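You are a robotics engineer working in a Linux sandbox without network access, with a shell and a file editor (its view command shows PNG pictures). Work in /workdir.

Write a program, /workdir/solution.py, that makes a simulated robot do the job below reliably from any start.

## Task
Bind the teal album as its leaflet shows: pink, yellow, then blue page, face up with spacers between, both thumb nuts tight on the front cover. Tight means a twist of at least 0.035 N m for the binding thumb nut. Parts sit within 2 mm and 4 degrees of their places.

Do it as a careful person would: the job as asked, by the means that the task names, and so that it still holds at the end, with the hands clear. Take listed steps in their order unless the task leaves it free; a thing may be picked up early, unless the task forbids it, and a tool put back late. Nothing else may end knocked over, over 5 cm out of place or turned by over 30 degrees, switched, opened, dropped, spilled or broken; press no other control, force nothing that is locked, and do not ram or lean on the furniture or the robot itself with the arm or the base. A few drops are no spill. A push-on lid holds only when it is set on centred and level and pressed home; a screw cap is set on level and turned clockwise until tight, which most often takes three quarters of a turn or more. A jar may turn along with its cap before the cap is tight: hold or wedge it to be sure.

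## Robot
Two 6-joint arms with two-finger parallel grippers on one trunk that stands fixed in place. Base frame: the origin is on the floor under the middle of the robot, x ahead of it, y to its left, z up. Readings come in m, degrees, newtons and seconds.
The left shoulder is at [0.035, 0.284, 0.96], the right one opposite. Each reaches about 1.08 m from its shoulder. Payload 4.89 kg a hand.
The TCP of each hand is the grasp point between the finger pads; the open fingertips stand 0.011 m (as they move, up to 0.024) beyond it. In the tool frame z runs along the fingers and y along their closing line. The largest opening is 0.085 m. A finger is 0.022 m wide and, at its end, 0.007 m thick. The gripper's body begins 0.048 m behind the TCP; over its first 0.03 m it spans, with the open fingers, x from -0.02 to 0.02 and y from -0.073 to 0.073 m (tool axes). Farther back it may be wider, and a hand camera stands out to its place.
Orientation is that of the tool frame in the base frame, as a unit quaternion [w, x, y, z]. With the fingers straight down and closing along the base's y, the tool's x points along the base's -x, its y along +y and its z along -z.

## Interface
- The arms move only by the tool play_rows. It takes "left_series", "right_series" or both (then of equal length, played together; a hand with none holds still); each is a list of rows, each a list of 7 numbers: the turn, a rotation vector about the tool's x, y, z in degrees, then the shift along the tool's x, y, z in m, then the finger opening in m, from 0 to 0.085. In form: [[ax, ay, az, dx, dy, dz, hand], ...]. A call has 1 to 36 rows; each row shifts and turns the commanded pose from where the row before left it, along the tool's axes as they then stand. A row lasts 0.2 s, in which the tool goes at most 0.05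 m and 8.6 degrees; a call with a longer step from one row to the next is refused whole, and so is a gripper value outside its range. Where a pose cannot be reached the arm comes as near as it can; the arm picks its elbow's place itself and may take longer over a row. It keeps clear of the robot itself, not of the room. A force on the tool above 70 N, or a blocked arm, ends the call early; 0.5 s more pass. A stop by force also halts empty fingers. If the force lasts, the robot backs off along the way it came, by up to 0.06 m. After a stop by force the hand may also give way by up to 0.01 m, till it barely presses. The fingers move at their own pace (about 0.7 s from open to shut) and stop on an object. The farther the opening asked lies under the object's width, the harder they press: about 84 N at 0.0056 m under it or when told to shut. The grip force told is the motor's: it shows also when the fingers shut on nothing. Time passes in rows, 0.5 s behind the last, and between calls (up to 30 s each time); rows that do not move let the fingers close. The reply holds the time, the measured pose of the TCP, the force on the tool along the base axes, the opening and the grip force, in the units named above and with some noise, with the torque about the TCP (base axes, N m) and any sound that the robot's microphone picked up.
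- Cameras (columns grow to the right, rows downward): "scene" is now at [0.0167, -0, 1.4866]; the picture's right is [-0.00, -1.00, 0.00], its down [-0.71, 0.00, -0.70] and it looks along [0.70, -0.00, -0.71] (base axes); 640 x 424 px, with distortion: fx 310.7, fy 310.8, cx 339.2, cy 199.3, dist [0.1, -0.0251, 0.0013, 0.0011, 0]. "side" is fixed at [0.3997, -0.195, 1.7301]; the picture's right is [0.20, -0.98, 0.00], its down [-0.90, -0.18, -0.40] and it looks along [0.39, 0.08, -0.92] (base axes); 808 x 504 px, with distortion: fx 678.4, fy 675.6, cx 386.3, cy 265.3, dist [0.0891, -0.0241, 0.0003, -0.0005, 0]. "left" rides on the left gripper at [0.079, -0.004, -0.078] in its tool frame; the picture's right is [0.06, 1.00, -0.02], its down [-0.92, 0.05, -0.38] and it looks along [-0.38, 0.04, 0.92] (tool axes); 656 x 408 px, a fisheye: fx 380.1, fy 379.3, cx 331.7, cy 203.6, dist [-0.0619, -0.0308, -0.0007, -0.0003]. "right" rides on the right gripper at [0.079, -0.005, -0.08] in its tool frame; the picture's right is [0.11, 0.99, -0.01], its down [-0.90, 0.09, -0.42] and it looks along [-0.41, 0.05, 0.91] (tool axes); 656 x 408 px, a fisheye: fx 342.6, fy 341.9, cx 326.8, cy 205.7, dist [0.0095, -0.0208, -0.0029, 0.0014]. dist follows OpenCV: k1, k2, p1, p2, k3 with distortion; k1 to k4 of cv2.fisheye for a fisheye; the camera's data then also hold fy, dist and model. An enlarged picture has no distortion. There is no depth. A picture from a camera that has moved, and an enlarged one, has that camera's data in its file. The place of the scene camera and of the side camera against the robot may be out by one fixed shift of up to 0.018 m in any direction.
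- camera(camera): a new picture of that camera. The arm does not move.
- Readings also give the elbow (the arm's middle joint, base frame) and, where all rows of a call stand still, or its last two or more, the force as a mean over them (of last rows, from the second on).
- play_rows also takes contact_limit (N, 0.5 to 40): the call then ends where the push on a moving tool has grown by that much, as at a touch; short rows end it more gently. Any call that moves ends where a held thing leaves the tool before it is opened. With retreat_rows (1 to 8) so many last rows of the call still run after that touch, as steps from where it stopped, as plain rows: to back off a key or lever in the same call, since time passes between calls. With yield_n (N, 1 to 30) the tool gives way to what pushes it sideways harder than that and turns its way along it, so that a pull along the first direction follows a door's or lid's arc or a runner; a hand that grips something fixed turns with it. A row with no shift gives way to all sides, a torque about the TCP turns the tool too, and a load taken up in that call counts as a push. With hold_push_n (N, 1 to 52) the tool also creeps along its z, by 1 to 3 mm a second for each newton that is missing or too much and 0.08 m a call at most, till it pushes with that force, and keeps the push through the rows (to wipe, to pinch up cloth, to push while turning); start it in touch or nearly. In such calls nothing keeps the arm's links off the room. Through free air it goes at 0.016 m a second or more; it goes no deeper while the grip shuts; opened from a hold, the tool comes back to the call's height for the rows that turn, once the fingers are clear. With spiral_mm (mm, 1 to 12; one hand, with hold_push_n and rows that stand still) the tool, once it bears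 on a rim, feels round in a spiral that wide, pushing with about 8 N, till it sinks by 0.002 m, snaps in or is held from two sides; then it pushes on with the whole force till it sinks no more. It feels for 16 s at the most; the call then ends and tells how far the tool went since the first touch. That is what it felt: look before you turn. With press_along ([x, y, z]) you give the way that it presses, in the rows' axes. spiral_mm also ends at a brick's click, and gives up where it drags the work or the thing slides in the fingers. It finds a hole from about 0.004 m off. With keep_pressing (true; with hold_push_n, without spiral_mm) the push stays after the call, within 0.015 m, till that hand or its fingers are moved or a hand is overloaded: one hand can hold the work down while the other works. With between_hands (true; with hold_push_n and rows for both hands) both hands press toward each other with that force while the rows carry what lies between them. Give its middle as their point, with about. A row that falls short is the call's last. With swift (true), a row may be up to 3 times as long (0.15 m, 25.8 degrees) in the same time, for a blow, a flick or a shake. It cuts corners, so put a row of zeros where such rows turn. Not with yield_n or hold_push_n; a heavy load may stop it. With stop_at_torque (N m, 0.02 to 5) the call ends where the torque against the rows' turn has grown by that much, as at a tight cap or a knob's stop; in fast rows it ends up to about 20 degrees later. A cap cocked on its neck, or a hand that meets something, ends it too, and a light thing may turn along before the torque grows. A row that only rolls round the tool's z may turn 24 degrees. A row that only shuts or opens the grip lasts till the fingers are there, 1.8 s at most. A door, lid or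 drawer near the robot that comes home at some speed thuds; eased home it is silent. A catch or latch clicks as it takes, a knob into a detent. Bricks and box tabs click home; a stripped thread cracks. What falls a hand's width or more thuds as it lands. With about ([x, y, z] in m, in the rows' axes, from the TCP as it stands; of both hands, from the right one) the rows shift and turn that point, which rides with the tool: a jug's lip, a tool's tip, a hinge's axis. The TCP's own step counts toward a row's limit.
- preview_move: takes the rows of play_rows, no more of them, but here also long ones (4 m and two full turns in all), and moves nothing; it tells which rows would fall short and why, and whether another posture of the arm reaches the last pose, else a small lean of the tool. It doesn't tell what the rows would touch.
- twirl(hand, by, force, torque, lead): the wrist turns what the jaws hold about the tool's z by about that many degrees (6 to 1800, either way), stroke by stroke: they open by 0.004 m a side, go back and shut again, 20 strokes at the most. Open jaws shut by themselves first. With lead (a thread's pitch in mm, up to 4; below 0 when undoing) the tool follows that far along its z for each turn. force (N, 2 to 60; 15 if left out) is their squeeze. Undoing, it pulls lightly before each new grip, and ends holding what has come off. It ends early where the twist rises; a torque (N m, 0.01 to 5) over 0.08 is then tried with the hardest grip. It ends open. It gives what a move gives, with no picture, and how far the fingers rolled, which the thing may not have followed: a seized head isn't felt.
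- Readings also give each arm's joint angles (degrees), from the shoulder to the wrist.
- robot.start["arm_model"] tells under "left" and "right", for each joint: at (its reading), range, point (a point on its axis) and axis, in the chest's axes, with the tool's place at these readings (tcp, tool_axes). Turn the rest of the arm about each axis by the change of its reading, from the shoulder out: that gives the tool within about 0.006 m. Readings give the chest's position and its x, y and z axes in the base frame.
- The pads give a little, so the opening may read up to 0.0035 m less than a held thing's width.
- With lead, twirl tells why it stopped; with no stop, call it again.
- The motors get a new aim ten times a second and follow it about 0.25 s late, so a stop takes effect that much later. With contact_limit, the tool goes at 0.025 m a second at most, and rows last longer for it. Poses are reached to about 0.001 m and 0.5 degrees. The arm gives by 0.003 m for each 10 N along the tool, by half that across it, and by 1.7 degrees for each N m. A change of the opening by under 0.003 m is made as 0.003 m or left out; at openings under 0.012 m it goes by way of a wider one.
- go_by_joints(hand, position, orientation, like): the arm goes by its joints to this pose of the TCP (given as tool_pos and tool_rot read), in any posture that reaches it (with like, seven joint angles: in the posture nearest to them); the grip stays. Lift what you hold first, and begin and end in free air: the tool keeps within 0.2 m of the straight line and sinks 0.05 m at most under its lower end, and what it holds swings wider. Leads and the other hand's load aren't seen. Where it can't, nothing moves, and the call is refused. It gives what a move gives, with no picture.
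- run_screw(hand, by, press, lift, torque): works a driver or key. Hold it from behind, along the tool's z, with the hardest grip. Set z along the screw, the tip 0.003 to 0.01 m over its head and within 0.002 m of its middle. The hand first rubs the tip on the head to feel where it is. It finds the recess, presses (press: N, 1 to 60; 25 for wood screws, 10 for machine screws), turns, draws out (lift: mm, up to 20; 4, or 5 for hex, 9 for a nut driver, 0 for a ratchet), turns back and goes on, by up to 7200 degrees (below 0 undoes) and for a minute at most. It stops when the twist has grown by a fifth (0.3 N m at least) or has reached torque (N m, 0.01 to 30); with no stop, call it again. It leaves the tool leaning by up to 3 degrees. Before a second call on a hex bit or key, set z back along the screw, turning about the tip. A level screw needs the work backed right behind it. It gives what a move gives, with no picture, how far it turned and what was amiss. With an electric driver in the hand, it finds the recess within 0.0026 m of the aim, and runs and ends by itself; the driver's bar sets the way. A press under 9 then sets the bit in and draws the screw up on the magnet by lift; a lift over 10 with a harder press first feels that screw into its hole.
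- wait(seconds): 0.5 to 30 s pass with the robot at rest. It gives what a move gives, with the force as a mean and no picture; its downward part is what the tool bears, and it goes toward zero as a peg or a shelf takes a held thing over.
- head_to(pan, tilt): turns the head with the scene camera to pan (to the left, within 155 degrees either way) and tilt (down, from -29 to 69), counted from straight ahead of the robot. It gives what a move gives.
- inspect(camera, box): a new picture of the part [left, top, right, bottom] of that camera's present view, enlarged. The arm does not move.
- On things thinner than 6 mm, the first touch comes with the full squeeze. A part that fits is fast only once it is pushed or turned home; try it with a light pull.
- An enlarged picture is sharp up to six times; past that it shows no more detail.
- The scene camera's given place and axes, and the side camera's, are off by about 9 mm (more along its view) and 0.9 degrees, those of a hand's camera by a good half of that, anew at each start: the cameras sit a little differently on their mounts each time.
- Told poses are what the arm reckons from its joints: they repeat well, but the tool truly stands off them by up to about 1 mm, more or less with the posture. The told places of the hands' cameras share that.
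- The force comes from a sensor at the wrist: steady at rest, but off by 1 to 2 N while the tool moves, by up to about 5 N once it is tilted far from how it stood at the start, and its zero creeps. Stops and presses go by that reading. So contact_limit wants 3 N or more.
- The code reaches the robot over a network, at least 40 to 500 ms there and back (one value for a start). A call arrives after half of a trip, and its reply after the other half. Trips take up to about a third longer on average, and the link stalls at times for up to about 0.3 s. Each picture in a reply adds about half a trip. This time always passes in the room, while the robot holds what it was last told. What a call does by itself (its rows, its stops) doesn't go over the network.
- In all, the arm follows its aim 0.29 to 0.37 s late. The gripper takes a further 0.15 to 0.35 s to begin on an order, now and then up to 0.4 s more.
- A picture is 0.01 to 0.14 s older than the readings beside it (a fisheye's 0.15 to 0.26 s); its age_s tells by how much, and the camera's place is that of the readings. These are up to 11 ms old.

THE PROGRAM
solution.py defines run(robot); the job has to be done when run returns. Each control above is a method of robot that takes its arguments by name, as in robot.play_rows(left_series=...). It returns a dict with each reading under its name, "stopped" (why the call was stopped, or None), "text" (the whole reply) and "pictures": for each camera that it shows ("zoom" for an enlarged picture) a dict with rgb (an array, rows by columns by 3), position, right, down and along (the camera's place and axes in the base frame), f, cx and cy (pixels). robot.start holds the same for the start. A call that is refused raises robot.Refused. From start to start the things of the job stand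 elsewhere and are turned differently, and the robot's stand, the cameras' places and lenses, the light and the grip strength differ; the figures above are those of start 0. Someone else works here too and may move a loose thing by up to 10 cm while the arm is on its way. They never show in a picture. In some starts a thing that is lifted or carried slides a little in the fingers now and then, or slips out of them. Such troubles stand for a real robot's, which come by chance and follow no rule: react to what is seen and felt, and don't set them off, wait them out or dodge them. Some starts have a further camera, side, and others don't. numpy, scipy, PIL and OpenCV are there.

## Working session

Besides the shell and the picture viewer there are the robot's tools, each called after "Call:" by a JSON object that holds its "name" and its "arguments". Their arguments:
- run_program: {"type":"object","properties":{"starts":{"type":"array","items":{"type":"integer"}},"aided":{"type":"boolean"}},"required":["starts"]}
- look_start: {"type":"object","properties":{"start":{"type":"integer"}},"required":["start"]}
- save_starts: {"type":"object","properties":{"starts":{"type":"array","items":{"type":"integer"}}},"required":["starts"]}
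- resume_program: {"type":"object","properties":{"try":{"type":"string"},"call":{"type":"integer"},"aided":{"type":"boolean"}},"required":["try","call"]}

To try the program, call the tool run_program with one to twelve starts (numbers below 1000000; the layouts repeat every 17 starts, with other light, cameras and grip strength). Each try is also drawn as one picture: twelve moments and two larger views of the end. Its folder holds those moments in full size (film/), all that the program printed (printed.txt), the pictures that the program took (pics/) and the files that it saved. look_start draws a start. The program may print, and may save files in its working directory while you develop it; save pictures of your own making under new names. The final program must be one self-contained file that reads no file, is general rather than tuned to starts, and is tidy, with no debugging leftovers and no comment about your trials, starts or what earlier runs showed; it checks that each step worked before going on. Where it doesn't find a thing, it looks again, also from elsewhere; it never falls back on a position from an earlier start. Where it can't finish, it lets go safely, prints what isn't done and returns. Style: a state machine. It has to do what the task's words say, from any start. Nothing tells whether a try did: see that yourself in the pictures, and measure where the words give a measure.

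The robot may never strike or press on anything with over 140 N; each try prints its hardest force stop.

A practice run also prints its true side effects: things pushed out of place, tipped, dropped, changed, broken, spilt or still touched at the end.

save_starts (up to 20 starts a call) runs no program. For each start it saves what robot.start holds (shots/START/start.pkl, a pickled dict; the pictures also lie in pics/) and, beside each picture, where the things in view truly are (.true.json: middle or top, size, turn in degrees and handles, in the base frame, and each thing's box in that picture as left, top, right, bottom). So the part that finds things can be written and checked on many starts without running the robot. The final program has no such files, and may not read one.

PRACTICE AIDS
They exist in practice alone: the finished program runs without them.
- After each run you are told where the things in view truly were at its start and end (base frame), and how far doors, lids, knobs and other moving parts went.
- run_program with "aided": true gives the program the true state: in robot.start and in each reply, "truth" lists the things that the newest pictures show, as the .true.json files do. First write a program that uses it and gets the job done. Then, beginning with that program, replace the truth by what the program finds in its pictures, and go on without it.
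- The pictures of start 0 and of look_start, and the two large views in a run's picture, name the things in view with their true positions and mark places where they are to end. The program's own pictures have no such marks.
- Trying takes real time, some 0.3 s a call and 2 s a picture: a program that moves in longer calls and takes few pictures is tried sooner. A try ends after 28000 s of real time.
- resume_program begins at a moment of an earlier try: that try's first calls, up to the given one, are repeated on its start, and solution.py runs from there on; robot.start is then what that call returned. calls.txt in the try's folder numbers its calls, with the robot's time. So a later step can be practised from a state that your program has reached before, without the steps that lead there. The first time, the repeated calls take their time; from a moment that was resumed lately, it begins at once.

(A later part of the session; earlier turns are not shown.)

```bash
cd /workdir && cat src/30_detect.py
```

```text
# ---------------------------------------------------------------- finding parts

def edge_field(plan):
    """Strength (0 to 1) and doubled direction of the colour edges in a plan, thin light lines left out."""
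    size = 2 * int(0.0014 / plan.step) + 1
    colours = cv2.morphologyEx(plan.rgb, cv2.MORPH_OPEN, np.ones((size, size), np.uint8))
    colours = cv2.GaussianBlur(np.sqrt(colours + 8), (0, 0), 0.7)
    dx, dy = (cv2.Sobel(colours, cv2.CV_32F, *order) / 8 for order in ((1, 0), (0, 1)))
    doubled = np.dstack([(dx * dx - dy * dy).sum(-1), (2 * dx * dy).sum(-1)])
    power = np.maximum(norm(doubled), 1e-9)
    strength = np.clip((np.sqrt(power) - 0.12) / 0.25, 0, 1) * ndimage.binary_erosion(plan.clear, iterations=3)
    return (doubled * (strength / power)[..., None]).astype(np.float32)


def find_rectangles(plan, sizes, least):
    """Rectangles of these (length, width) sizes in a plan, as (score, size, level frame), best first."""
    field = edge_field(plan)
    side = int(2 * norm(plan.half)) + 1
    found = []
    for angle in np.arange(0, 90, 2.5):
        warp = cv2.getRotationMatrix2D(plan.half.astype(float).tolist(), angle, 1)
        warp[:, 2] += side // 2 - plan.half
        along = cv2.warpAffine(field @ level(2 * angle)[:2].astype(np.float32), warp, (side, side))
        upright = cv2.dilate(np.maximum(along, 0) ** 2, np.ones((1, 3), np.uint8))
        lying = cv2.dilate(np.minimum(along, 0) ** 2, np.ones((3, 1), np.uint8))
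        for size, quarter in itertools.product(sizes, (0, 1)):
            a, b = np.round(np.roll(size, quarter) / plan.step / 2).astype(int)
            ends, flanks = cv2.blur(upright, (3, 2 * b + 1)), cv2.blur(lying, (2 * a + 1, 3))
            sides = [np.roll(ends, a, 1), np.roll(ends, -a, 1), np.roll(flanks, b, 0), np.roll(flanks, -b, 0)]
            score = sum(sides) / 4
            if score.max() < least:
                continue
            peaks = np.argwhere((score > least) & (score == cv2.dilate(score, np.ones((15, 15), np.uint8))))
            for row, column in peaks:
                place = plan.points(cv2.invertAffineTransform(warp) @ (column, row, 1))
                found.append((score[row, column], size, Pose(plan.frame.R @ turn(UP, angle + 90 * quarter), place)))
    best = []
    for entry in sorted(found, key=lambda f: -f[0]):
        if all(norm(entry[2].p - other[2].p) > 0.012 for other in best):
            best.append(entry)
    return best


def face_colour(view, pose):
    """The colour of a part's face between its holes, freed of the camera's colour cast."""
    spots = np.array([[(x, y, 0) for x in (-0.003, 0, 0.003)] for y in np.linspace(-0.04, 0.04, 17)])
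    colours, seen = view.sample(pose(spots))
    return np.median(colours[seen], 0) / view.cast if seen.any() else np.zeros(3)


def sheet_kind(colour):
    """Which sheet has this colour. Both covers answer FRONT."""
    hue, saturation, value = colorsys.rgb_to_hsv(*colour)
    for kind, (low, high) in HUES.items():
        if low <= 360 * hue < high and saturation > 0.25:
            return kind
    return PINK if value > 110 and colour[0] + colour[2] > 1.95 * colour[1] else None


def is_brown(colour):
    red, green, blue = colour
    return red > 1.05 * blue and red > green > 0.9 * blue and green < 170


def part_support(views, shape, pose):
    """How well outline and holes are borne out by the views: 0 to 1."""
    scores = []
    for edges in (shape.outline, sum(shape.rims[1:], shape.rims[0])):
        support, seen = np.array([edge_support(view, edges, pose) for view in views]).T
        scores.append((support * seen).sum() / max(seen.sum(), 0.3 * len(views)))
    return float(np.sqrt(np.prod(scores)))


def distinct(parts):
    """The best part of each group that lies at one place."""
    kept = []
    for part in sorted(parts, key=lambda p: -p.score):
        if not any(map(part.is_same, kept)):
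            kept.append(part)
    return kept


def sheet_outlines(view, kit, around, radius):
    """Kind and pose, either way round, of whatever has a sheet's outline and colour."""
    plan = Plan(view, Pose(None, around), radius, 0.001)
    size = (kit[FRONT].high - kit[FRONT].low + kit[PINK].high - kit[PINK].low) / 2
    for _, _, frame in find_rectangles(plan, [size], 0.55)[:10]:
        for centred in (frame, frame @ HALF_TURN):
            kind = sheet_kind(face_colour(view, centred @ Pose(None, -kit[PINK].middle)))
            if kind:
                shape = kit[kind]
                pose = fit_edges([view], shape.outline, centred @ Pose(None, -shape.middle), (2, 3, 0.003, 0.004))
                if edge_support(view, shape.outline, pose)[0] > 0.5:
                    yield kind, pose


def leaning_outlines(view, shape):
    """Kind and pose, at any height and lean, of whatever is a four-cornered patch of this sheet's colour."""
    colours = cv2.medianBlur((view.rgb / view.cast).astype(np.float32), 5)
    hue, saturation, _ = cv2.split(cv2.cvtColor(colours, cv2.COLOR_RGB2HSV))
    corners = shape.corners[[1, 3, 7, 5]]
    low, high = HUES[shape.kind]
    for least in (0.12, 0.25, 0.4, 0.55):
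        patches = ndimage.binary_fill_holes((low <= hue) & (hue < high) & (saturation > least))
        for contour in blobs(ndimage.binary_opening(patches, iterations=4), 3000):
            hull = cv2.convexHull(contour)
            quad = cv2.approxPolyDP(hull, 0.03 * cv2.arcLength(hull, True), True)[:, 0]
            for first in range(4) if len(quad) == 4 else ():
                seen = (np.roll(quad, first, 0) - view.centre) / view.focal
                _, spins, shifts, errors = cv2.solvePnPGeneric(corners, seen, np.eye(3), None, flags=cv2.SOLVEPNP_IPPE)
                for spin, shift, error in zip(spins, shifts, errors):
                    pose = view.pose @ Pose.from_vector(np.append(spin, shift))
                    if error < 0.015 and pose.tilt < 70:
                        yield shape.kind, fit_edges([view], shape.outline, pose, (10, 3, 0.01, 0.015),
                                                    (0.005, 0.003, 0.001))


def confirmed_sheets(view, kit, outlines):
    """Those of the outlines that have the holes of a page, or the holes and the plate of the front cover."""
    parts = []
    for kind, pose in outlines:
        part = Part(kit[kind], pose, part_support([view], kit[kind], pose))
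        if part.score > 0.6 and (kind != FRONT or edge_support(view, part.shape.knob, pose)[0] > 0.4):
            parts.append(part)
    return distinct(parts)


def find_sheets(view, kit, around, radius):
    """Pages and front covers that lie at about the height of `around`."""
    return confirmed_sheets(view, kit, sheet_outlines(view, kit, around, radius))


def disc_contrast(plan, radius, hole=False):
    """For each pixel, by how much a disc there is lighter (a hole: darker) than its rim, nearly all round."""
    grey = cv2.GaussianBlur(np.sqrt(plan.rgb.mean(-1) + 8), (0, 0), 1.0)
    pad = int(radius / plan.step) + 5
    padded = cv2.copyMakeBorder(grey, pad, pad, pad, pad, cv2.BORDER_REPLICATE)

    def at(angle, distance):
        x, y = pad + np.round(level(angle)[:2] * distance).astype(int)
        return padded[y:y + grey.shape[0], x:x + grey.shape[1]]

    steps = np.array([at(a, radius / plan.step - 2.5) - at(a, radius / plan.step + 2.5) for a in range(0, 360, 20)])
    return -steps if hole else steps


def best_spots(plan, score, least, count):
    """The places of a score's highest peaks."""
    score = np.where(plan.clear, cv2.GaussianBlur(score, (0, 0), 0.8), 0).astype(np.float32)
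    for _ in range(count):
        _, best, _, pixel = cv2.minMaxLoc(score)
        if best < least:
            return
        near = cv2.getRectSubPix(score, (3, 3), pixel)
        (left, right), (above, below) = near[1, ::2], near[::2, 1]
        curvature = 2 * best - np.array([left + right, above + below]) + 5e-7
        cv2.circle(score, pixel, 9, 0, -1)
        yield plan.points(pixel + np.array([right - left, below - above]) / (2 * curvature))


def bar_guesses(view, kit, around, radius):
    """Level poses of whatever has about a spacer's outline."""
    plan = Plan(view, Pose(None, around), radius, 0.001)
    sizes = [np.array([94, width]) * kit.mm for width in (14, 18, 22)]
    return [frame @ Pose(turn(UP, 90)) for _, _, frame in find_rectangles(plan, sizes, 0.62)[:25]]


def hole_pair_guesses(view, kit, around, radius):
    """Poses of spacers that would explain two dark spots."""
    plan = Plan(view, Pose(None, around), radius, 0.0007)
    darkness = np.clip(disc_contrast(plan, 0.85 * kit[SPACER].hole_radius, hole=True), -1, 1.5).mean(0)
    guesses = []
    for a, b in itertools.combinations(best_spots(plan, darkness, 0.8, 60), 2):
        excess = norm(b - a) - kit.pitch
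        if abs(excess) < 0.25 * kit.pitch:
            sights = np.array([(hole - view.pose.p) / (hole - view.pose.p)[2] for hole in (a, b)])
            effect = sights @ unit(b - a) * (-1, 1)
            rises = -excess * effect / (effect @ effect + 0.002)
            if np.abs(rises).max() < 0.015:
                a, b = np.array([a, b]) + rises[:, None] * sights
                across = unit(np.cross(b - a, UP))
                guesses.append(Pose(np.column_stack([across, unit(b - a), np.cross(across, unit(b - a))]), (a + b) / 2))
    return guesses


def fit_spacer(view, kit, guess):
    """The spacer at about `guess`; it may lean on something."""
    shape, best = kit[SPACER], None
    for aside, roll in itertools.product((0, -0.004, 0.004), (0, -22, 22)):
        start = guess @ Pose(turn((0, 1, 0), roll), (aside, 0, 0))
        pose = fit_edges([view], shape.edges, start, (8, 3, 0.004, 0.004), (0.003, 0.002, 0.001, 0.0006))
        part = Part(shape, pose, part_support([view], shape, pose))
        if best is None or part.score > best.score + 0.02:
            best = part
        if best.score > 0.9:
            break
    return best


def find_spacers(view, kit, around, radius):
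    """Brown bars with two holes. Those with a low score want a closer look."""
    parts = []
    for guess in hole_pair_guesses(view, kit, around, radius) + bar_guesses(view, kit, around, radius):
        colours, _ = view.sample(guess([[(0, y, 0) for y in np.linspace(-0.018, 0.018, 12)]]))
        plain = np.ptp(colours.mean(-1)) < 0.5 * colours.mean()
        known = any(part.score > 0.9 and norm(part.middle - guess.p) < 0.012 for part in parts)
        if plain and not known and is_brown(face_colour(view, guess)):
            parts.append(fit_spacer(view, kit, guess))
    return distinct(part for part in parts if part.score > 0.6)


def find_nuts(view, kit, around, radius):
    """Upright thumb nuts whose tops are at about the height of `around`."""
    shape = kit[NUT]
    plan = Plan(view, Pose(None, around), radius, 0.0005)
    hole = np.clip(disc_contrast(plan, shape.hole_radius, hole=True), 0, 2).mean(0) / 2
    rim = np.clip(np.abs(disc_contrast(plan, shape.high[0])), 0, 1).mean(0)
    parts = []
    for place in best_spots(plan, hole * rim, 0.35, 12):
        pose = fit_edges([view], shape.edges, Pose(None, place), (0.1, 0.1, 0.002, 0.003), (0.0015, 0.001))
        colours, _ = view.sample(pose([Edges.circle(np.zeros(3), 5 * kit.mm).points]))
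        red, green, blue = np.median(colours[0], 0) / view.cast
        plain = np.ptp(np.percentile(colours.mean(-1), (10, 90))) < 0.3 * colours.mean()
        part = Part(shape, pose, part_support([view], shape, pose))
        if plain and min(red, green) > 0.85 * blue and part.score > 0.75:
            parts.append(part)
    return distinct(parts)


def silhouette(view, points, centre):
    """The outline that a convex body shows from this camera, drawn round `centre` on that level."""
    flat = view.pose.p + (points - view.pose.p) * (centre - view.pose.p)[2] / (points - view.pose.p)[:, 2:] - centre
    hull = flat[ConvexHull(flat[:, :2]).vertices]
    loop = np.vstack([hull, hull[:1]])
    length = np.append(0, np.cumsum(norm(np.diff(loop, axis=0))))
    points = np.column_stack([np.interp(np.linspace(0, length[-1], 56, endpoint=False), length, c) for c in loop.T])
    return Edges(points, unit(np.cross(np.roll(points, -1, 0) - np.roll(points, 1, 0), UP)))


def tip_outline(view, kit, tip):
    """The outline of a post's end, drawn round the tip."""
    rings = [Edges.circle(tip - depth * kit.mm * UP, radius * kit.mm).points
             for depth, radius in ((0, 1.52), (1.5, 2.52), (8.5, 2.52))]
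    outline = silhouette(view, np.vstack(rings), tip)
    free = outline.normals @ level(bearing(view.pose.p - tip)) < 0.3
    return Edges(outline.points[free], outline.normals[free])


def is_brass(colours):
    red, green, blue = np.moveaxis(colours, -1, 0)
    return (red > 1.3 * blue) & (green > 1.15 * blue) & (red > 0.85 * green)


def edge_match(plan, edges):
    """For each pixel, how strongly (0 to 1) the colour changes across these edges when drawn round it."""
    colours = cv2.GaussianBlur(np.sqrt(plan.rgb + 8), (0, 0), 1.2)
    dx, dy = (cv2.Sobel(colours, cv2.CV_32F, *order) / 8 for order in ((1, 0), (0, 1)))
    total = 0
    for (x, y, _), (nx, ny, _) in zip(edges.points / plan.step, edges.normals):
        across, along = norm(dx * nx + dy * ny), norm(dx * ny - dy * nx)
        strength = np.maximum(across - along, 0) / (across + 0.12) * plan.clear
        total = total + cv2.warpAffine(strength, np.array([[1, 0, -x], [0, 1, -y]]), strength.shape[::-1])
    return total / len(edges.points)


def find_tip(view, kit, near, radius):
    """The end of a brass post within `radius` of `near`, at that height, as (score, point) candidates."""
    plan = Plan(view, Pose(None, near), radius + 0.007, 0.00012)
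    outline = tip_outline(view, kit, near)
    score = edge_match(plan, outline) + 0.5 * edge_match(plan, Edges.circle(np.zeros(3), kit.tip_radius))
    tips = []
    for place in best_spots(plan, score, 0.68, 3):
        column, row = np.round(plan.pixels(place)).astype(int)
        if is_brass(view.sample([place + 0.75 * outline.points])[0] / view.cast).mean() > 0.5:
            tips.append((score[row, column], place))
    return tips


def find_posts(view, kit, album, radius=0.007):
    """The album's frame as the tips of both posts show it, or None. Their spacing gives their distance."""
    pairs = [(a[0] + b[0], a[1], b[1])
             for a, b in itertools.product(*(find_tip(view, kit, tip, radius) for tip in album(kit.tips)))
             if abs(norm(b[1] - a[1]) - kit.pitch) < 0.0012]
    if not pairs:
        return None
    _, a, b = max(pairs, key=lambda pair: pair[0])
    between = view.pose.p + ((a + b) / 2 - view.pose.p) * kit.pitch / norm(b - a)
    return Pose(turn(UP, bearing(b - a) - 90), between - kit.post_height * UP)


def fit_toppled_nut(view, shape, near):
    """The nut on its side, with its centre at the height of `near`, whose outline fits best there."""
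    rim = shape.outline.points
    body = np.vstack([rim + UP * shape.thickness / 2, rim - UP * shape.thickness / 2])
    plan = Plan(view, Pose(None, near), 0.02, 0.0005)
    turns = [turn(UP, heading) @ turn((0, 1, 0), 90) for heading in range(0, 180, 6)]
    outlines = [silhouette(view, Pose(R, near)(body), near) for R in turns]
    scores = [edge_match(plan, outline) for outline in outlines]
    best = int(np.argmax([score.max() for score in scores]))
    centre, outline = next(best_spots(plan, scores[best], 0, 1)), outlines[best]
    support = edge_support(view, outline, Pose(None, centre), 0.001, share=0.6)[0]
    brass = is_brass(view.sample([centre + 0.7 * outline.points])[0] / view.cast).mean()
    return Part(shape, Pose(turns[best], centre) @ Pose(None, UP * shape.thickness / 2), np.sqrt(support * brass))


def find_toppled_nuts(view, kit, around, radius):
    """Brass patches of a nut's size that have the outline of one on its side."""
    shape = kit[NUT]
    plan = Plan(view, Pose(None, around + UP * shape.high[0]), radius, 0.001)
    colours = plan.rgb / view.cast
    golden = is_brass(colours) * (colours[..., 1] - colours[..., 2]) / (colours[..., 1] + 10)
    score = cv2.GaussianBlur(golden, (0, 0), 3) - cv2.medianBlur((255 * golden).astype(np.uint8), 31) / 255
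    nuts = [fit_toppled_nut(view, shape, place) for place in best_spots(plan, score, 0.25, 3)]
    return distinct(nut for nut in nuts if nut.score > 0.7)


def album_guesses(view, stack, radius):
    """Frames at which the album may stand, going by the outline, knob and colour of its top sheet."""
    top = [part for part in stack if part.kind != SPACER][-1]
    shape = top.shape
    plan = Plan(view, Pose(None, top.middle), radius, 0.001)
    for _, _, frame in find_rectangles(plan, [shape.high - shape.low], 0.45)[:8]:
        for centred in sorted((frame, frame @ HALF_TURN), key=top.pose.angle_to):
            pose = fit_edges([view], shape.outline, centred @ Pose(None, -shape.middle), LEVEL_FREEDOM).levelled()
            kind = sheet_kind(face_colour(view, pose @ Pose(None, (0.016, 0, 0))))
            supports = [edge_support(view, edges, pose)[0] for edges in (shape.outline, shape.knob) if edges]
            if kind == (FRONT if top.kind == BACK else top.kind) and min(supports) > 0.45:
                yield pose.at_height(stack[0].pose.p[2])


def find_parts(view, kit, kinds, around, radius):
    """Parts of these kinds that rest at about the height of `around`."""
    parts = []
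    for finder, group, height in ((find_sheets, {PINK, YELLOW, BLUE, FRONT}, 2.5), (find_spacers, {SPACER}, 6),
                                  (find_nuts, {NUT}, 11)):
        if group & set(kinds):
            parts += finder(view, kit, around + UP * height * kit.mm, radius)
    return [part for part in parts if part.kind in kinds]


def find_fallen(view, kit, kind, around, radius, rises=(0,)):
    """Parts of one kind, also if they lean on something or lie on their side, this far above `around`."""
    places = [around + UP * rise for rise in rises]
    parts = [part for place in places for part in find_parts(view, kit, [kind], place, radius)]
    if kit[kind].knob:
        parts += confirmed_sheets(view, kit, leaning_outlines(view, kit[kind]))
    if kind == NUT:
        parts += [nut for place in places for nut in find_toppled_nuts(view, kit, place, radius)
                  if all(angle_between(nut.middle - view.pose.p, part.middle - view.pose.p) > 3 for part in parts)]
    return distinct(part for part in parts if -0.015 < part.middle[2] - around[2] < 0.07)


def refit(views, part, freedom, reaches=(0.004, 0.002, 0.001, 0.0006)):
    """A part's pose, adjusted to new pictures. Its score tells how well the last of them bears it out."""
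    pose = fit_edges(views, part.shape.edges, part.pose, freedom, reaches)
    return Part(part.shape, pose, part_support(views[-1:], part.shape, pose))


def lies_at(view, part):
    """Whether the picture shows a part of this kind at this pose."""
    pose = fit_edges([view], part.shape.outline, part.pose, (1, 1, 0.001, 0.001), (0.002, 0.001))
    colour = face_colour(view, pose)
    return (norm(pose.p - part.pose.p) < 0.0025 and pose.angle_to(part.pose) < 4
            and edge_support(view, part.shape.outline, pose)[0] > 0.55
            and (is_brown(colour) if part.kind == SPACER else sheet_kind(colour) == part.kind))


def nut_gap(view, shape, seat):
    """How far a nut on the post stands above this seat, or None if there is none. Wants a slanting view."""
    guesses = [Part(shape, seat.shifted(UP * gap)) for gap in np.arange(0, 0.009, 0.002)]
    nut = max((refit([view], guess, (0.1, 0.1, 0.001, 0.002), (0.002, 0.001, 0.0005)) for guess in guesses),
              key=lambda part: part.score)
    sight = nut.pose.p - view.pose.p
    on_post = view.pose.p + sight * ((seat.p - view.pose.p)[:2] @ sight[:2]) / (sight[:2] @ sight[:2])
    return on_post[2] - seat.p[2] if nut.score > 0.7 else None
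```

```bash
cd /workdir && cat src/35_calib.py src/50_arm.py
```

```text
# ---------------------------------------------------------------- hand camera calibration

def teal_mask(rgb):
    r, g, b = np.moveaxis(cv2.GaussianBlur(rgb, (0, 0), 0.8), -1, 0)
    return (g - r > 0.25 * g + 8) & (g - r > 0.56 * (b - r)) & (b - r > 0.55 * (g - r))


def blobs(mask, least_area):
    """Outer contours of a mask, largest first."""
    contours, _ = cv2.findContours(mask.astype(np.uint8), cv2.RETR_EXTERNAL, cv2.CHAIN_APPROX_NONE)
    contours = sorted(contours, key=cv2.contourArea, reverse=True)
    return [c[:, 0] for c in contours if cv2.contourArea(c) >= least_area]


def enclosing_rectangle(points):
    """The level frame (x along the longer side) and the size of the smallest rectangle round points."""
    (x, y), (a, b), angle = cv2.minAreaRect((points[:, :2] * 1000).astype(np.float32))
    frame = Pose(turn(UP, angle if a > b else angle + 90), (x / 1000, y / 1000, points[0, 2]))
    return frame, np.array([max(a, b), min(a, b)]) / 1000


def at_cover_size(view, frame, size):
    """A rectangle's frame, slid along the line of sight to where it has about a cover's size."""
    return Pose(frame.R, view.pose.p + (frame.p - view.pose.p) * np.sqrt(COVER_AREA / size.prod()))


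def find_mat(view):
    """Pixel outlines of the dark mat and of the teal cover nearest to its middle, or None."""
    rgb = cv2.medianBlur(view.rgb, 5) + 4
    light = rgb.mean(-1)
    depth = view.pose.p[2] - 1
    found = []
    for outline in blobs(teal_mask(view.rgb), 200):
        if view.rays(outline)[:, 2].max() > -0.2:
            continue
        cover, size = enclosing_rectangle(view.on_level(outline, depth))
        ring = view.project(cover(Edges.rectangle(-0.65 * size[0], 0.65 * size[0], 1.4 * size[1]).points))
        columns, rows = np.clip(np.round(ring), 0, view.size - 1).astype(int).T
        slate = np.median(rgb[rows, columns], 0)
        face, _ = view.sample(cover([Edges.circle(np.zeros(3), 0.4 * size[1]).points]))
        if not 1.1 < size[0] / size[1] < 1.6 or slate[1] > 0.8 * np.median(face[..., 1]):
            continue
        alike = (norm(rgb / light[..., None] - slate / slate.mean()) < 0.14) & (light < 1.35 * slate.mean())
        labels, _ = ndimage.label(ndimage.binary_opening(alike))
        mask = np.isin(labels, labels[rows, columns]) & (labels > 0)
        if mask.any():
            hull = cv2.convexHull(np.argwhere(mask)[:, ::-1].astype(np.int32))[:, 0]
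            mat, extent = enclosing_rectangle(view.on_level(hull, depth))
            if 4.2 < extent[0] / size[0] < 6.5 and 1.8 < extent[1] / size[1] < 3.8:
                found.append((norm(cover.p - mat.p), hull, outline))
    return min(found, key=lambda f: f[0])[1:] if found else None


def cover_dots(view, near):
    """The frame and size of the teal cover nearest to `near`, and the pixels of its white dots."""
    found = []
    for contour in blobs(teal_mask(view.rgb), (0.07 / view.pixel_size(near.p)) ** 2):
        frame, size = enclosing_rectangle(view.on_level(contour, near.p[2]))
        if contour.min() > 0 and np.all(contour.max(0) < view.size - 1) and 1.2 < size[0] / size[1] < 1.45:
            found.append((frame, size))
    if not found:
        return None
    frame, size = min(found, key=lambda f: norm(f[0].p - near.p))
    if frame.R[:, 0] @ near.R[:, 0] < 0:
        frame = frame @ HALF_TURN
    step = size[0] / 500
    plan = Plan(view, frame, size / 2 - 0.003, step)
    red = cv2.GaussianBlur(plan.rgb[..., 0], (0, 0), 1.0)
    bright = cv2.morphologyEx(red, cv2.MORPH_TOPHAT, np.ones((17, 17), np.uint8))
    teal = teal_mask(plan.rgb)
    spots = (bright > 0.4 * np.percentile(bright, 99.5)).astype(np.uint8)
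    _, _, stats, centres = cv2.connectedComponentsWithStats(spots)
    ring = 10 * np.array([level(a)[:2] for a in range(0, 360, 30)])
    dots = []
    for centre, (_, _, w, h, area) in zip(centres[1:], stats[1:]):
        around = np.round(centre + ring).astype(int)
        if (12 < area < 130 and abs(w - h) < 3 and around.min() >= 0 and np.all(around.max(0) <= 2 * plan.half)
                and teal[around[:, 1], around[:, 0]].all()):
            dots.append(centre)
    if len(dots) < 30:
        return None
    return frame, size, view.project(plan.points(dots))


def colour_cast(view, frame, size):
    """The tint that this camera gives to the slate-grey mat round a cover."""
    colours, seen = view.sample(frame([Edges.rectangle(-0.6 * size[0], 0.6 * size[0], 1.25 * size[1]).points]))
    tint = np.median(colours[seen] / (colours[seen].mean(-1, keepdims=True) + 1), 0) / MAT_TINT
    return tint / tint.mean()


def solve_camera_error(sightings):
    """How a hand camera truly sits on its bracket, from one cover's dots seen from several poses.

    Takes (view, frame, size, dot pixels) tuples. Returns the correction of the told camera pose,
    the cover's height and how far the views disagree (m)."""
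    marks, names = np.empty((0, 2)), []
    for view, frame, size, pixels in sightings:
        places = frame.inverse()(view.on_level(pixels, frame.p[2]))[:, :2] / size * (0.128, 0.097)
        gaps, name = cKDTree(marks).query(places)
        fresh = gaps > 0.003
        name[fresh] = len(marks) + np.arange(fresh.sum())
        marks = np.vstack([marks, places[fresh]])
        names.append(name)
    name = np.concatenate(names)
    counts = np.bincount(name)[:, None]
    rays = [view.rays(pixels) @ view.pose.R for view, _, _, pixels in sightings]
    middle = sightings[0][1].p

    def scatter(x, jitter):
        error, normal = Pose.from_vector(x[:6]), np.array([x[7], x[8], 1.0])
        hits = []
        for (view, *_), local, shake in zip(sightings, rays, jitter):
            camera = view.told @ Pose.from_vector(shake) @ error
            ways = local @ camera.R.T
            hits.append(camera.p + ways * ((middle + x[6] * UP - camera.p) @ normal / (ways @ normal))[:, None])
        hits = np.vstack(hits)[:, :2]
        means = np.column_stack([np.bincount(name, hits[:, k]) for k in (0, 1)]) / counts
        return hits - means[name]

    spread = np.array([0.02] * 3 + [0.01] * 3 + [0.1, 0.002, 0.002])
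    shake_spread = np.tile([0.0002] * 3 + [0.0001] * 3, len(sightings))
    still = np.zeros((len(sightings), 6))
    rough = least_squares(lambda x: np.r_[scatter(x * spread, still).ravel() / 0.0005, x], np.zeros(9)).x

    def misfit(x):
        gaps = scatter(x[:9] * spread, (x[9:] * shake_spread).reshape(-1, 6)).ravel() / 0.0001
        return np.r_[gaps / (1 + gaps ** 2) ** 0.25, x]

    x = least_squares(misfit, np.r_[rough, still.ravel()], max_nfev=25).x[:9] * spread
    gaps = norm(scatter(x, still))
    worst = max(np.median(part) for part in np.split(gaps, np.cumsum([len(n) for n in names])[:-1]))
    return Pose.from_vector(x[:6]), middle[2] + x[6], worst


# ---------------------------------------------------------------- arms

def fingertip_reach(width):
    """How far the fingertips stand beyond the TCP at this opening."""
    return float(np.interp(width, [0, 0.017, 0.03, 0.045, 0.06, 0.085],
                           [0.0238, 0.0238, 0.0231, 0.0213, 0.0186, 0.0107]))


def fingertips(opening, reach):
    """Points all over the ends of both fingers, in the tool frame."""
    return np.array([(x, side * (opening / 2 + y), reach) for x in np.linspace(-0.011, 0.011, 7)
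                     for y in (0, 0.0035, 0.007) for side in (1, -1)])


def finger_hulls(width):
    """Convex point sets in the tool frame that enclose the fingers and their links."""
    tip, inner = fingertip_reach(width), width / 2
    pad = box_corners((-0.012, inner - 0.001, tip - 0.04), (0.012, inner + 0.009, tip + 0.001))
    back = np.vstack([box_corners((-0.009, inner, tip - 0.04), (0.009, inner + 0.015, tip - 0.017)),
                      box_corners((-0.015, inner, tip - 0.06), (0.015, inner + 0.024, tip - 0.036))])
    links = np.vstack([box_corners((-0.021, inner + 0.001, tip - 0.06), (0.021, inner + 0.034, tip - 0.037)),
                       box_corners((-0.021, 0.003, -0.085), (0.021, 0.07, -0.07))])
    return [hull * (1, side, 1) for hull in (pad, back, links) for side in (1, -1)]


class Arm:
    """One arm with its gripper and hand camera."""

    def __init__(self, robot, side):
        self.robot, self.side = robot, side
        self._read(robot.start)
        self.aim = self.pose
        self.opening = min(self.width, MAX_OPENING)
        self.lens = View(robot.start["pictures"].get(side) or robot.camera(camera=side)["pictures"][side])
        self._mounts = [self.pose.inverse() @ self.lens.told]
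        self.camera_told = self._mounts[0]
        self.forget_calibration()
        self._measure_links(robot.start["arm_model"][side], robot.start["chest position"])

    def forget_calibration(self):
        self.camera_error, self.colour_cast, self.calibrated = Pose(), np.ones(3), False

    def _measure_links(self, model, chest):
        pan, shoulder, _, elbow, wrist, bend, _ = np.array(model["point"]) + chest
        across, along = unit(model["axis"][1]), np.array(model["tool_axes"][2])
        tcp = np.array(model["tcp"]) + chest
        self.base = pan
        self.hand_length = (tcp - bend) @ along
        centre = tcp - self.hand_length * along
        self.side_offset = (centre - pan) @ across
        self.wrist_length = norm(centre - bend)
        self.upper_arm = norm(np.cross(elbow - shoulder, across))
        self.forearm = norm(np.cross(wrist - elbow, across))
        self.roll_limit = model["range"][6][1] - 3

    def _read(self, reply):
        w, x, y, z = reply[self.side + "_tool_rot"]
        self.pose = Pose(Rotation.from_quat([x, y, z, w]).as_matrix(), reply[self.side + "_tool_pos"])
        self.width = reply[self.side + "_gripper_width"]
        self.force = np.array(reply.get(self.side + "_mean force") or reply[self.side + "_ft_force"])
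        self.torque = np.array(reply[self.side + "_wrist_torque"])
        self.squeeze = reply[self.side + "_grip_force"]
        self.reply = reply

    @property
    def camera(self):
        """The hand camera in the tool frame."""
        return self.camera_told @ self.camera_error

    # -- reach

    def _wrist(self, p, along):
        """The wrist's centre, the axis of its bend and the forearm's end for a tool at p."""
        centre = p - self.hand_length * along
        out = centre - self.base
        lean = np.degrees(np.arcsin(np.clip(self.side_offset / norm(out[:2]), -1, 1)))
        across = level(bearing(out) - lean + 90)
        bend = unit(np.cross(along, across))
        return centre, bend, centre - self.wrist_length * bend - self.side_offset * across

    def roll(self, pose):
        """The last joint's angle at this pose, counted about the tool's z."""
        _, bend, _ = self._wrist(pose.p, pose.R[:, 2])
        return -bearing(pose.R.T @ -bend)

    def with_roll(self, p, along, roll):
        _, bend, _ = self._wrist(p, along)
        return Pose(np.column_stack([-bend, np.cross(along, -bend), along]) @ turn(UP, roll), p)

    def reaches(self, pose):
        _, _, end = self._wrist(pose.p, pose.R[:, 2])
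        out = end - self.base
        return (norm(out[:2]) > 0.17 and 0.22 < norm(out) < self.upper_arm + self.forearm - 0.006
                and abs(self.roll(pose)) < self.roll_limit)

    def drawn_in(self, pose):
        """The pose, moved toward the shoulder if it lies beyond the arm's length."""
        _, _, end = self._wrist(pose.p, pose.R[:, 2])
        excess = norm(end - self.base) - (self.upper_arm + self.forearm - 0.006)
        return pose.shifted(-level(bearing(end - self.base)) * max(0, 1.15 * excess))

    def body(self, pose):
        """Spheres (centres, radii) round the hand, its camera and the wrist."""
        centre, bend, end = self._wrist(pose.p, pose.R[:, 2])
        hand = pose([self.camera_told.p + (0.004, 0, -0.012), (0, 0.04, -0.05), (0, -0.04, -0.05), (0, 0, -0.12)])
        wrist = [centre, centre - self.wrist_length * bend, end]
        return np.vstack([hand, wrist]), np.array([0.032, 0.025, 0.025, 0.045, 0.065, 0.065, 0.07])

    # -- motion

    def play(self, poses, rest=0, **options):
        """Run through these poses, a row each. Returns why the arm stopped early, or None."""
        poses = list(poses) + [None] * rest
        for first in range(0, len(poses), MAX_ROWS):
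            rows, last = [], self.aim
            for pose in poses[first:first + MAX_ROWS]:
                # The controller rounds each row, so what is cut off is carried into the next one.
                step = last.inverse() @ (pose or last)
                spin, shift = Rotation.from_matrix(step.R).as_rotvec(degrees=True).round(2), step.p.round(4)
                rows.append([*spin.tolist(), *shift.tolist(), float(self.opening)])
                last = last @ Pose.from_vector([*np.radians(spin), *shift])
            self._read(self.robot.play_rows(**{self.side + "_series": rows}, **options))
            stopped = self.reply["stopped"]
            if stopped or norm(self.pose.p - last.p) > 0.005 + GIVE * norm(self.force):
                self._resume_from(self.aim, last)
                return stopped or "fell short"
            self.aim = last
        return None

    def reconcile(self):
        """In free air, draw the reckoned aim toward the measured pose."""
        miss = Rotation.from_matrix(self.pose.R @ self.aim.R.T).as_rotvec()
        self.aim = Pose(Rotation.from_rotvec(0.25 * miss).as_matrix() @ self.aim.R, (self.aim.p + self.pose.p) / 2)

    def _resume_from(self, start, end):
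        """After an early stop the commanded pose lies on the way, as far along as the tool got."""
        way = end.p - start.p
        on_way = start.p + way * ((self.pose.p - start.p) @ way) / max(way @ way, 1e-12)
        straight = start.angle_to(end) < 0.3 and norm(on_way - self.pose.p) < 0.002
        self.aim = Pose(end.R, on_way) if straight else self.pose

    def path(self, start, end, step=0.04):
        """Poses on a straight line, rolling the way round that the last joint allows."""
        a, b = start.R[:, 2], end.R[:, 2]
        roll_a, roll_b = self.roll(start), self.roll(end)
        count = int(max(norm(end.p - start.p) / step, start.angle_to(end) / 8)) + 1
        while True:
            poses = [self.with_roll(start.p + t * (end.p - start.p), unit(a + t * (b - a)),
                                    roll_a + t * (roll_b - roll_a)) for t in np.linspace(0, 1, count + 1)]
            if all(p.angle_to(q) < 8.4 for p, q in zip(poses, poses[1:])):
                return poses[1:]
            count += 1

    def move(self, *targets, step=0.04, rest=0, **options):
        poses, last = [], self.aim
        for target in targets:
            if norm(target.p - last.p) > 1e-5 or last.angle_to(target) > 1e-3:
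                poses += self.path(last, target, step)
                last = target
        return self.play(poses, rest, **options)

    def feel(self, direction, length, row, limit=4):
        """Go straight, in rows of about this length, until a touch."""
        steps = np.linspace(0, length, int(abs(length) / row) + 2)[1:]
        return self.play([self.aim.shifted(direction * s) for s in steps], contact_limit=limit)

    def rub(self, pivot, radius, depth):
        """Sink by `depth` while stroking to and fro through the middle, each time in a new direction."""
        start, poses = self.aim, []
        for k in range(1, 33):
            sway = np.sin(np.pi * k / 2)
            R = turn(UP, 0.6 * sway * (k // 4 % 3 - 1))
            poses.append(Pose(R @ start.R, pivot + R @ (start.p - pivot)).shifted(
                radius * sway * level(68 * (k // 4)) - UP * depth * k / 32))
        return self.play(poses, rest=3)

    def spin(self, roll, row, pivot=None, **options):
        """Turn the hand to this roll about the tool's z, or about a line beside it through `pivot`."""
        axis = self.aim if pivot is None else Pose(self.aim.R, pivot)
        by = roll - self.roll(self.aim)
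        angles = np.linspace(0, by, int(abs(by) / row) + 2)[1:]
        return self.play([axis @ Pose(turn(UP, a)) @ axis.inverse() @ self.aim for a in angles], **options)

    def twist_after(self, degrees):
        """Roll on by this much and read the twist about the vertical."""
        self.play([self.aim @ Pose(turn(UP, degrees))])
        return self.torque[2]

    def pressing(self, force):
        """The shift of the aim that makes a propped hand press straight down; the arm splays as it gives."""
        return (0.0005 + force * GIVE) * (0.17 * level(bearing(self.base - self.aim.p)) - UP)

    def settle(self, target, way_in):
        """Come to a pose through free air in two straight stages, each correcting the one before."""
        for share in (1, 0.5, 0):
            stopped = self.move(target.shifted(-share * way_in), step=0.015, rest=1 if share else 3)
            if stopped:
                return stopped
            self.reconcile()
        return None

    def set_opening(self, opening):
        self.opening = float(np.clip(opening, 0, MAX_OPENING))
        self.play([], rest=4)

    # -- looking

    def snap(self, box):
        picture = self.robot.inspect(camera=self.side, box=[int(v) for v in box])["pictures"]["zoom"]
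        if not self.calibrated:
            self._mounts.append(self.pose.inverse() @ View(picture).told)
            self.camera_told = Pose(Rotation.from_matrix([m.R for m in self._mounts]).mean().as_matrix(),
                                    np.median([m.p for m in self._mounts], 0))
        return View(picture, self)

    def look(self, points, margin=0.0):
        """An enlarged picture that takes in these points, with a margin in metres round them."""
        local = (self.pose @ self.camera).inverse()(np.reshape(points, (-1, 3)))
        depth = np.maximum(local[:, 2:], 0.02)
        flat = np.clip(np.vstack([(local[:, :2] + s * margin) / depth for s in (-1, 1)]), -1.1, 1.1)
        low, high = flat.min(0), flat.max(0)
        middle, half = (low + high) / 2, (high - low).max() / 2
        # The enlargement is always square, so a flat box through its middle asks for all of it.
        ends = self.lens.pixels(np.array([[middle[0] - half, middle[1], 1], [middle[0] + half, middle[1], 1]]))
        left, right = np.clip(ends[:, 0], [0, 24], self.lens.size[0] - np.array([24, 0]))
        row = np.clip(ends[:, 1].mean(), 12, self.lens.size[1] - 12)
        return self.snap([left, row - 12, max(right + 1, left + 24), row + 12])

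    def viewpoint(self, target, distance, heading, slant=15, side_slant=0, raised=5, aside=0):
        """The tool pose at which the camera sees the target from this bearing, slant and distance,
        `raised` degrees above the middle of its picture and `aside` degrees to the right."""
        sight = self.camera.R @ turn((1, 0, 0), raised) @ turn((0, 1, 0), aside) @ UP
        R = pointing_down(heading) @ turn((1, 0, 0), side_slant) @ turn((0, 1, 0), -slant) @ swing(sight, UP)
        return Pose(R, target - R @ (self.camera.p + distance * sight))
```

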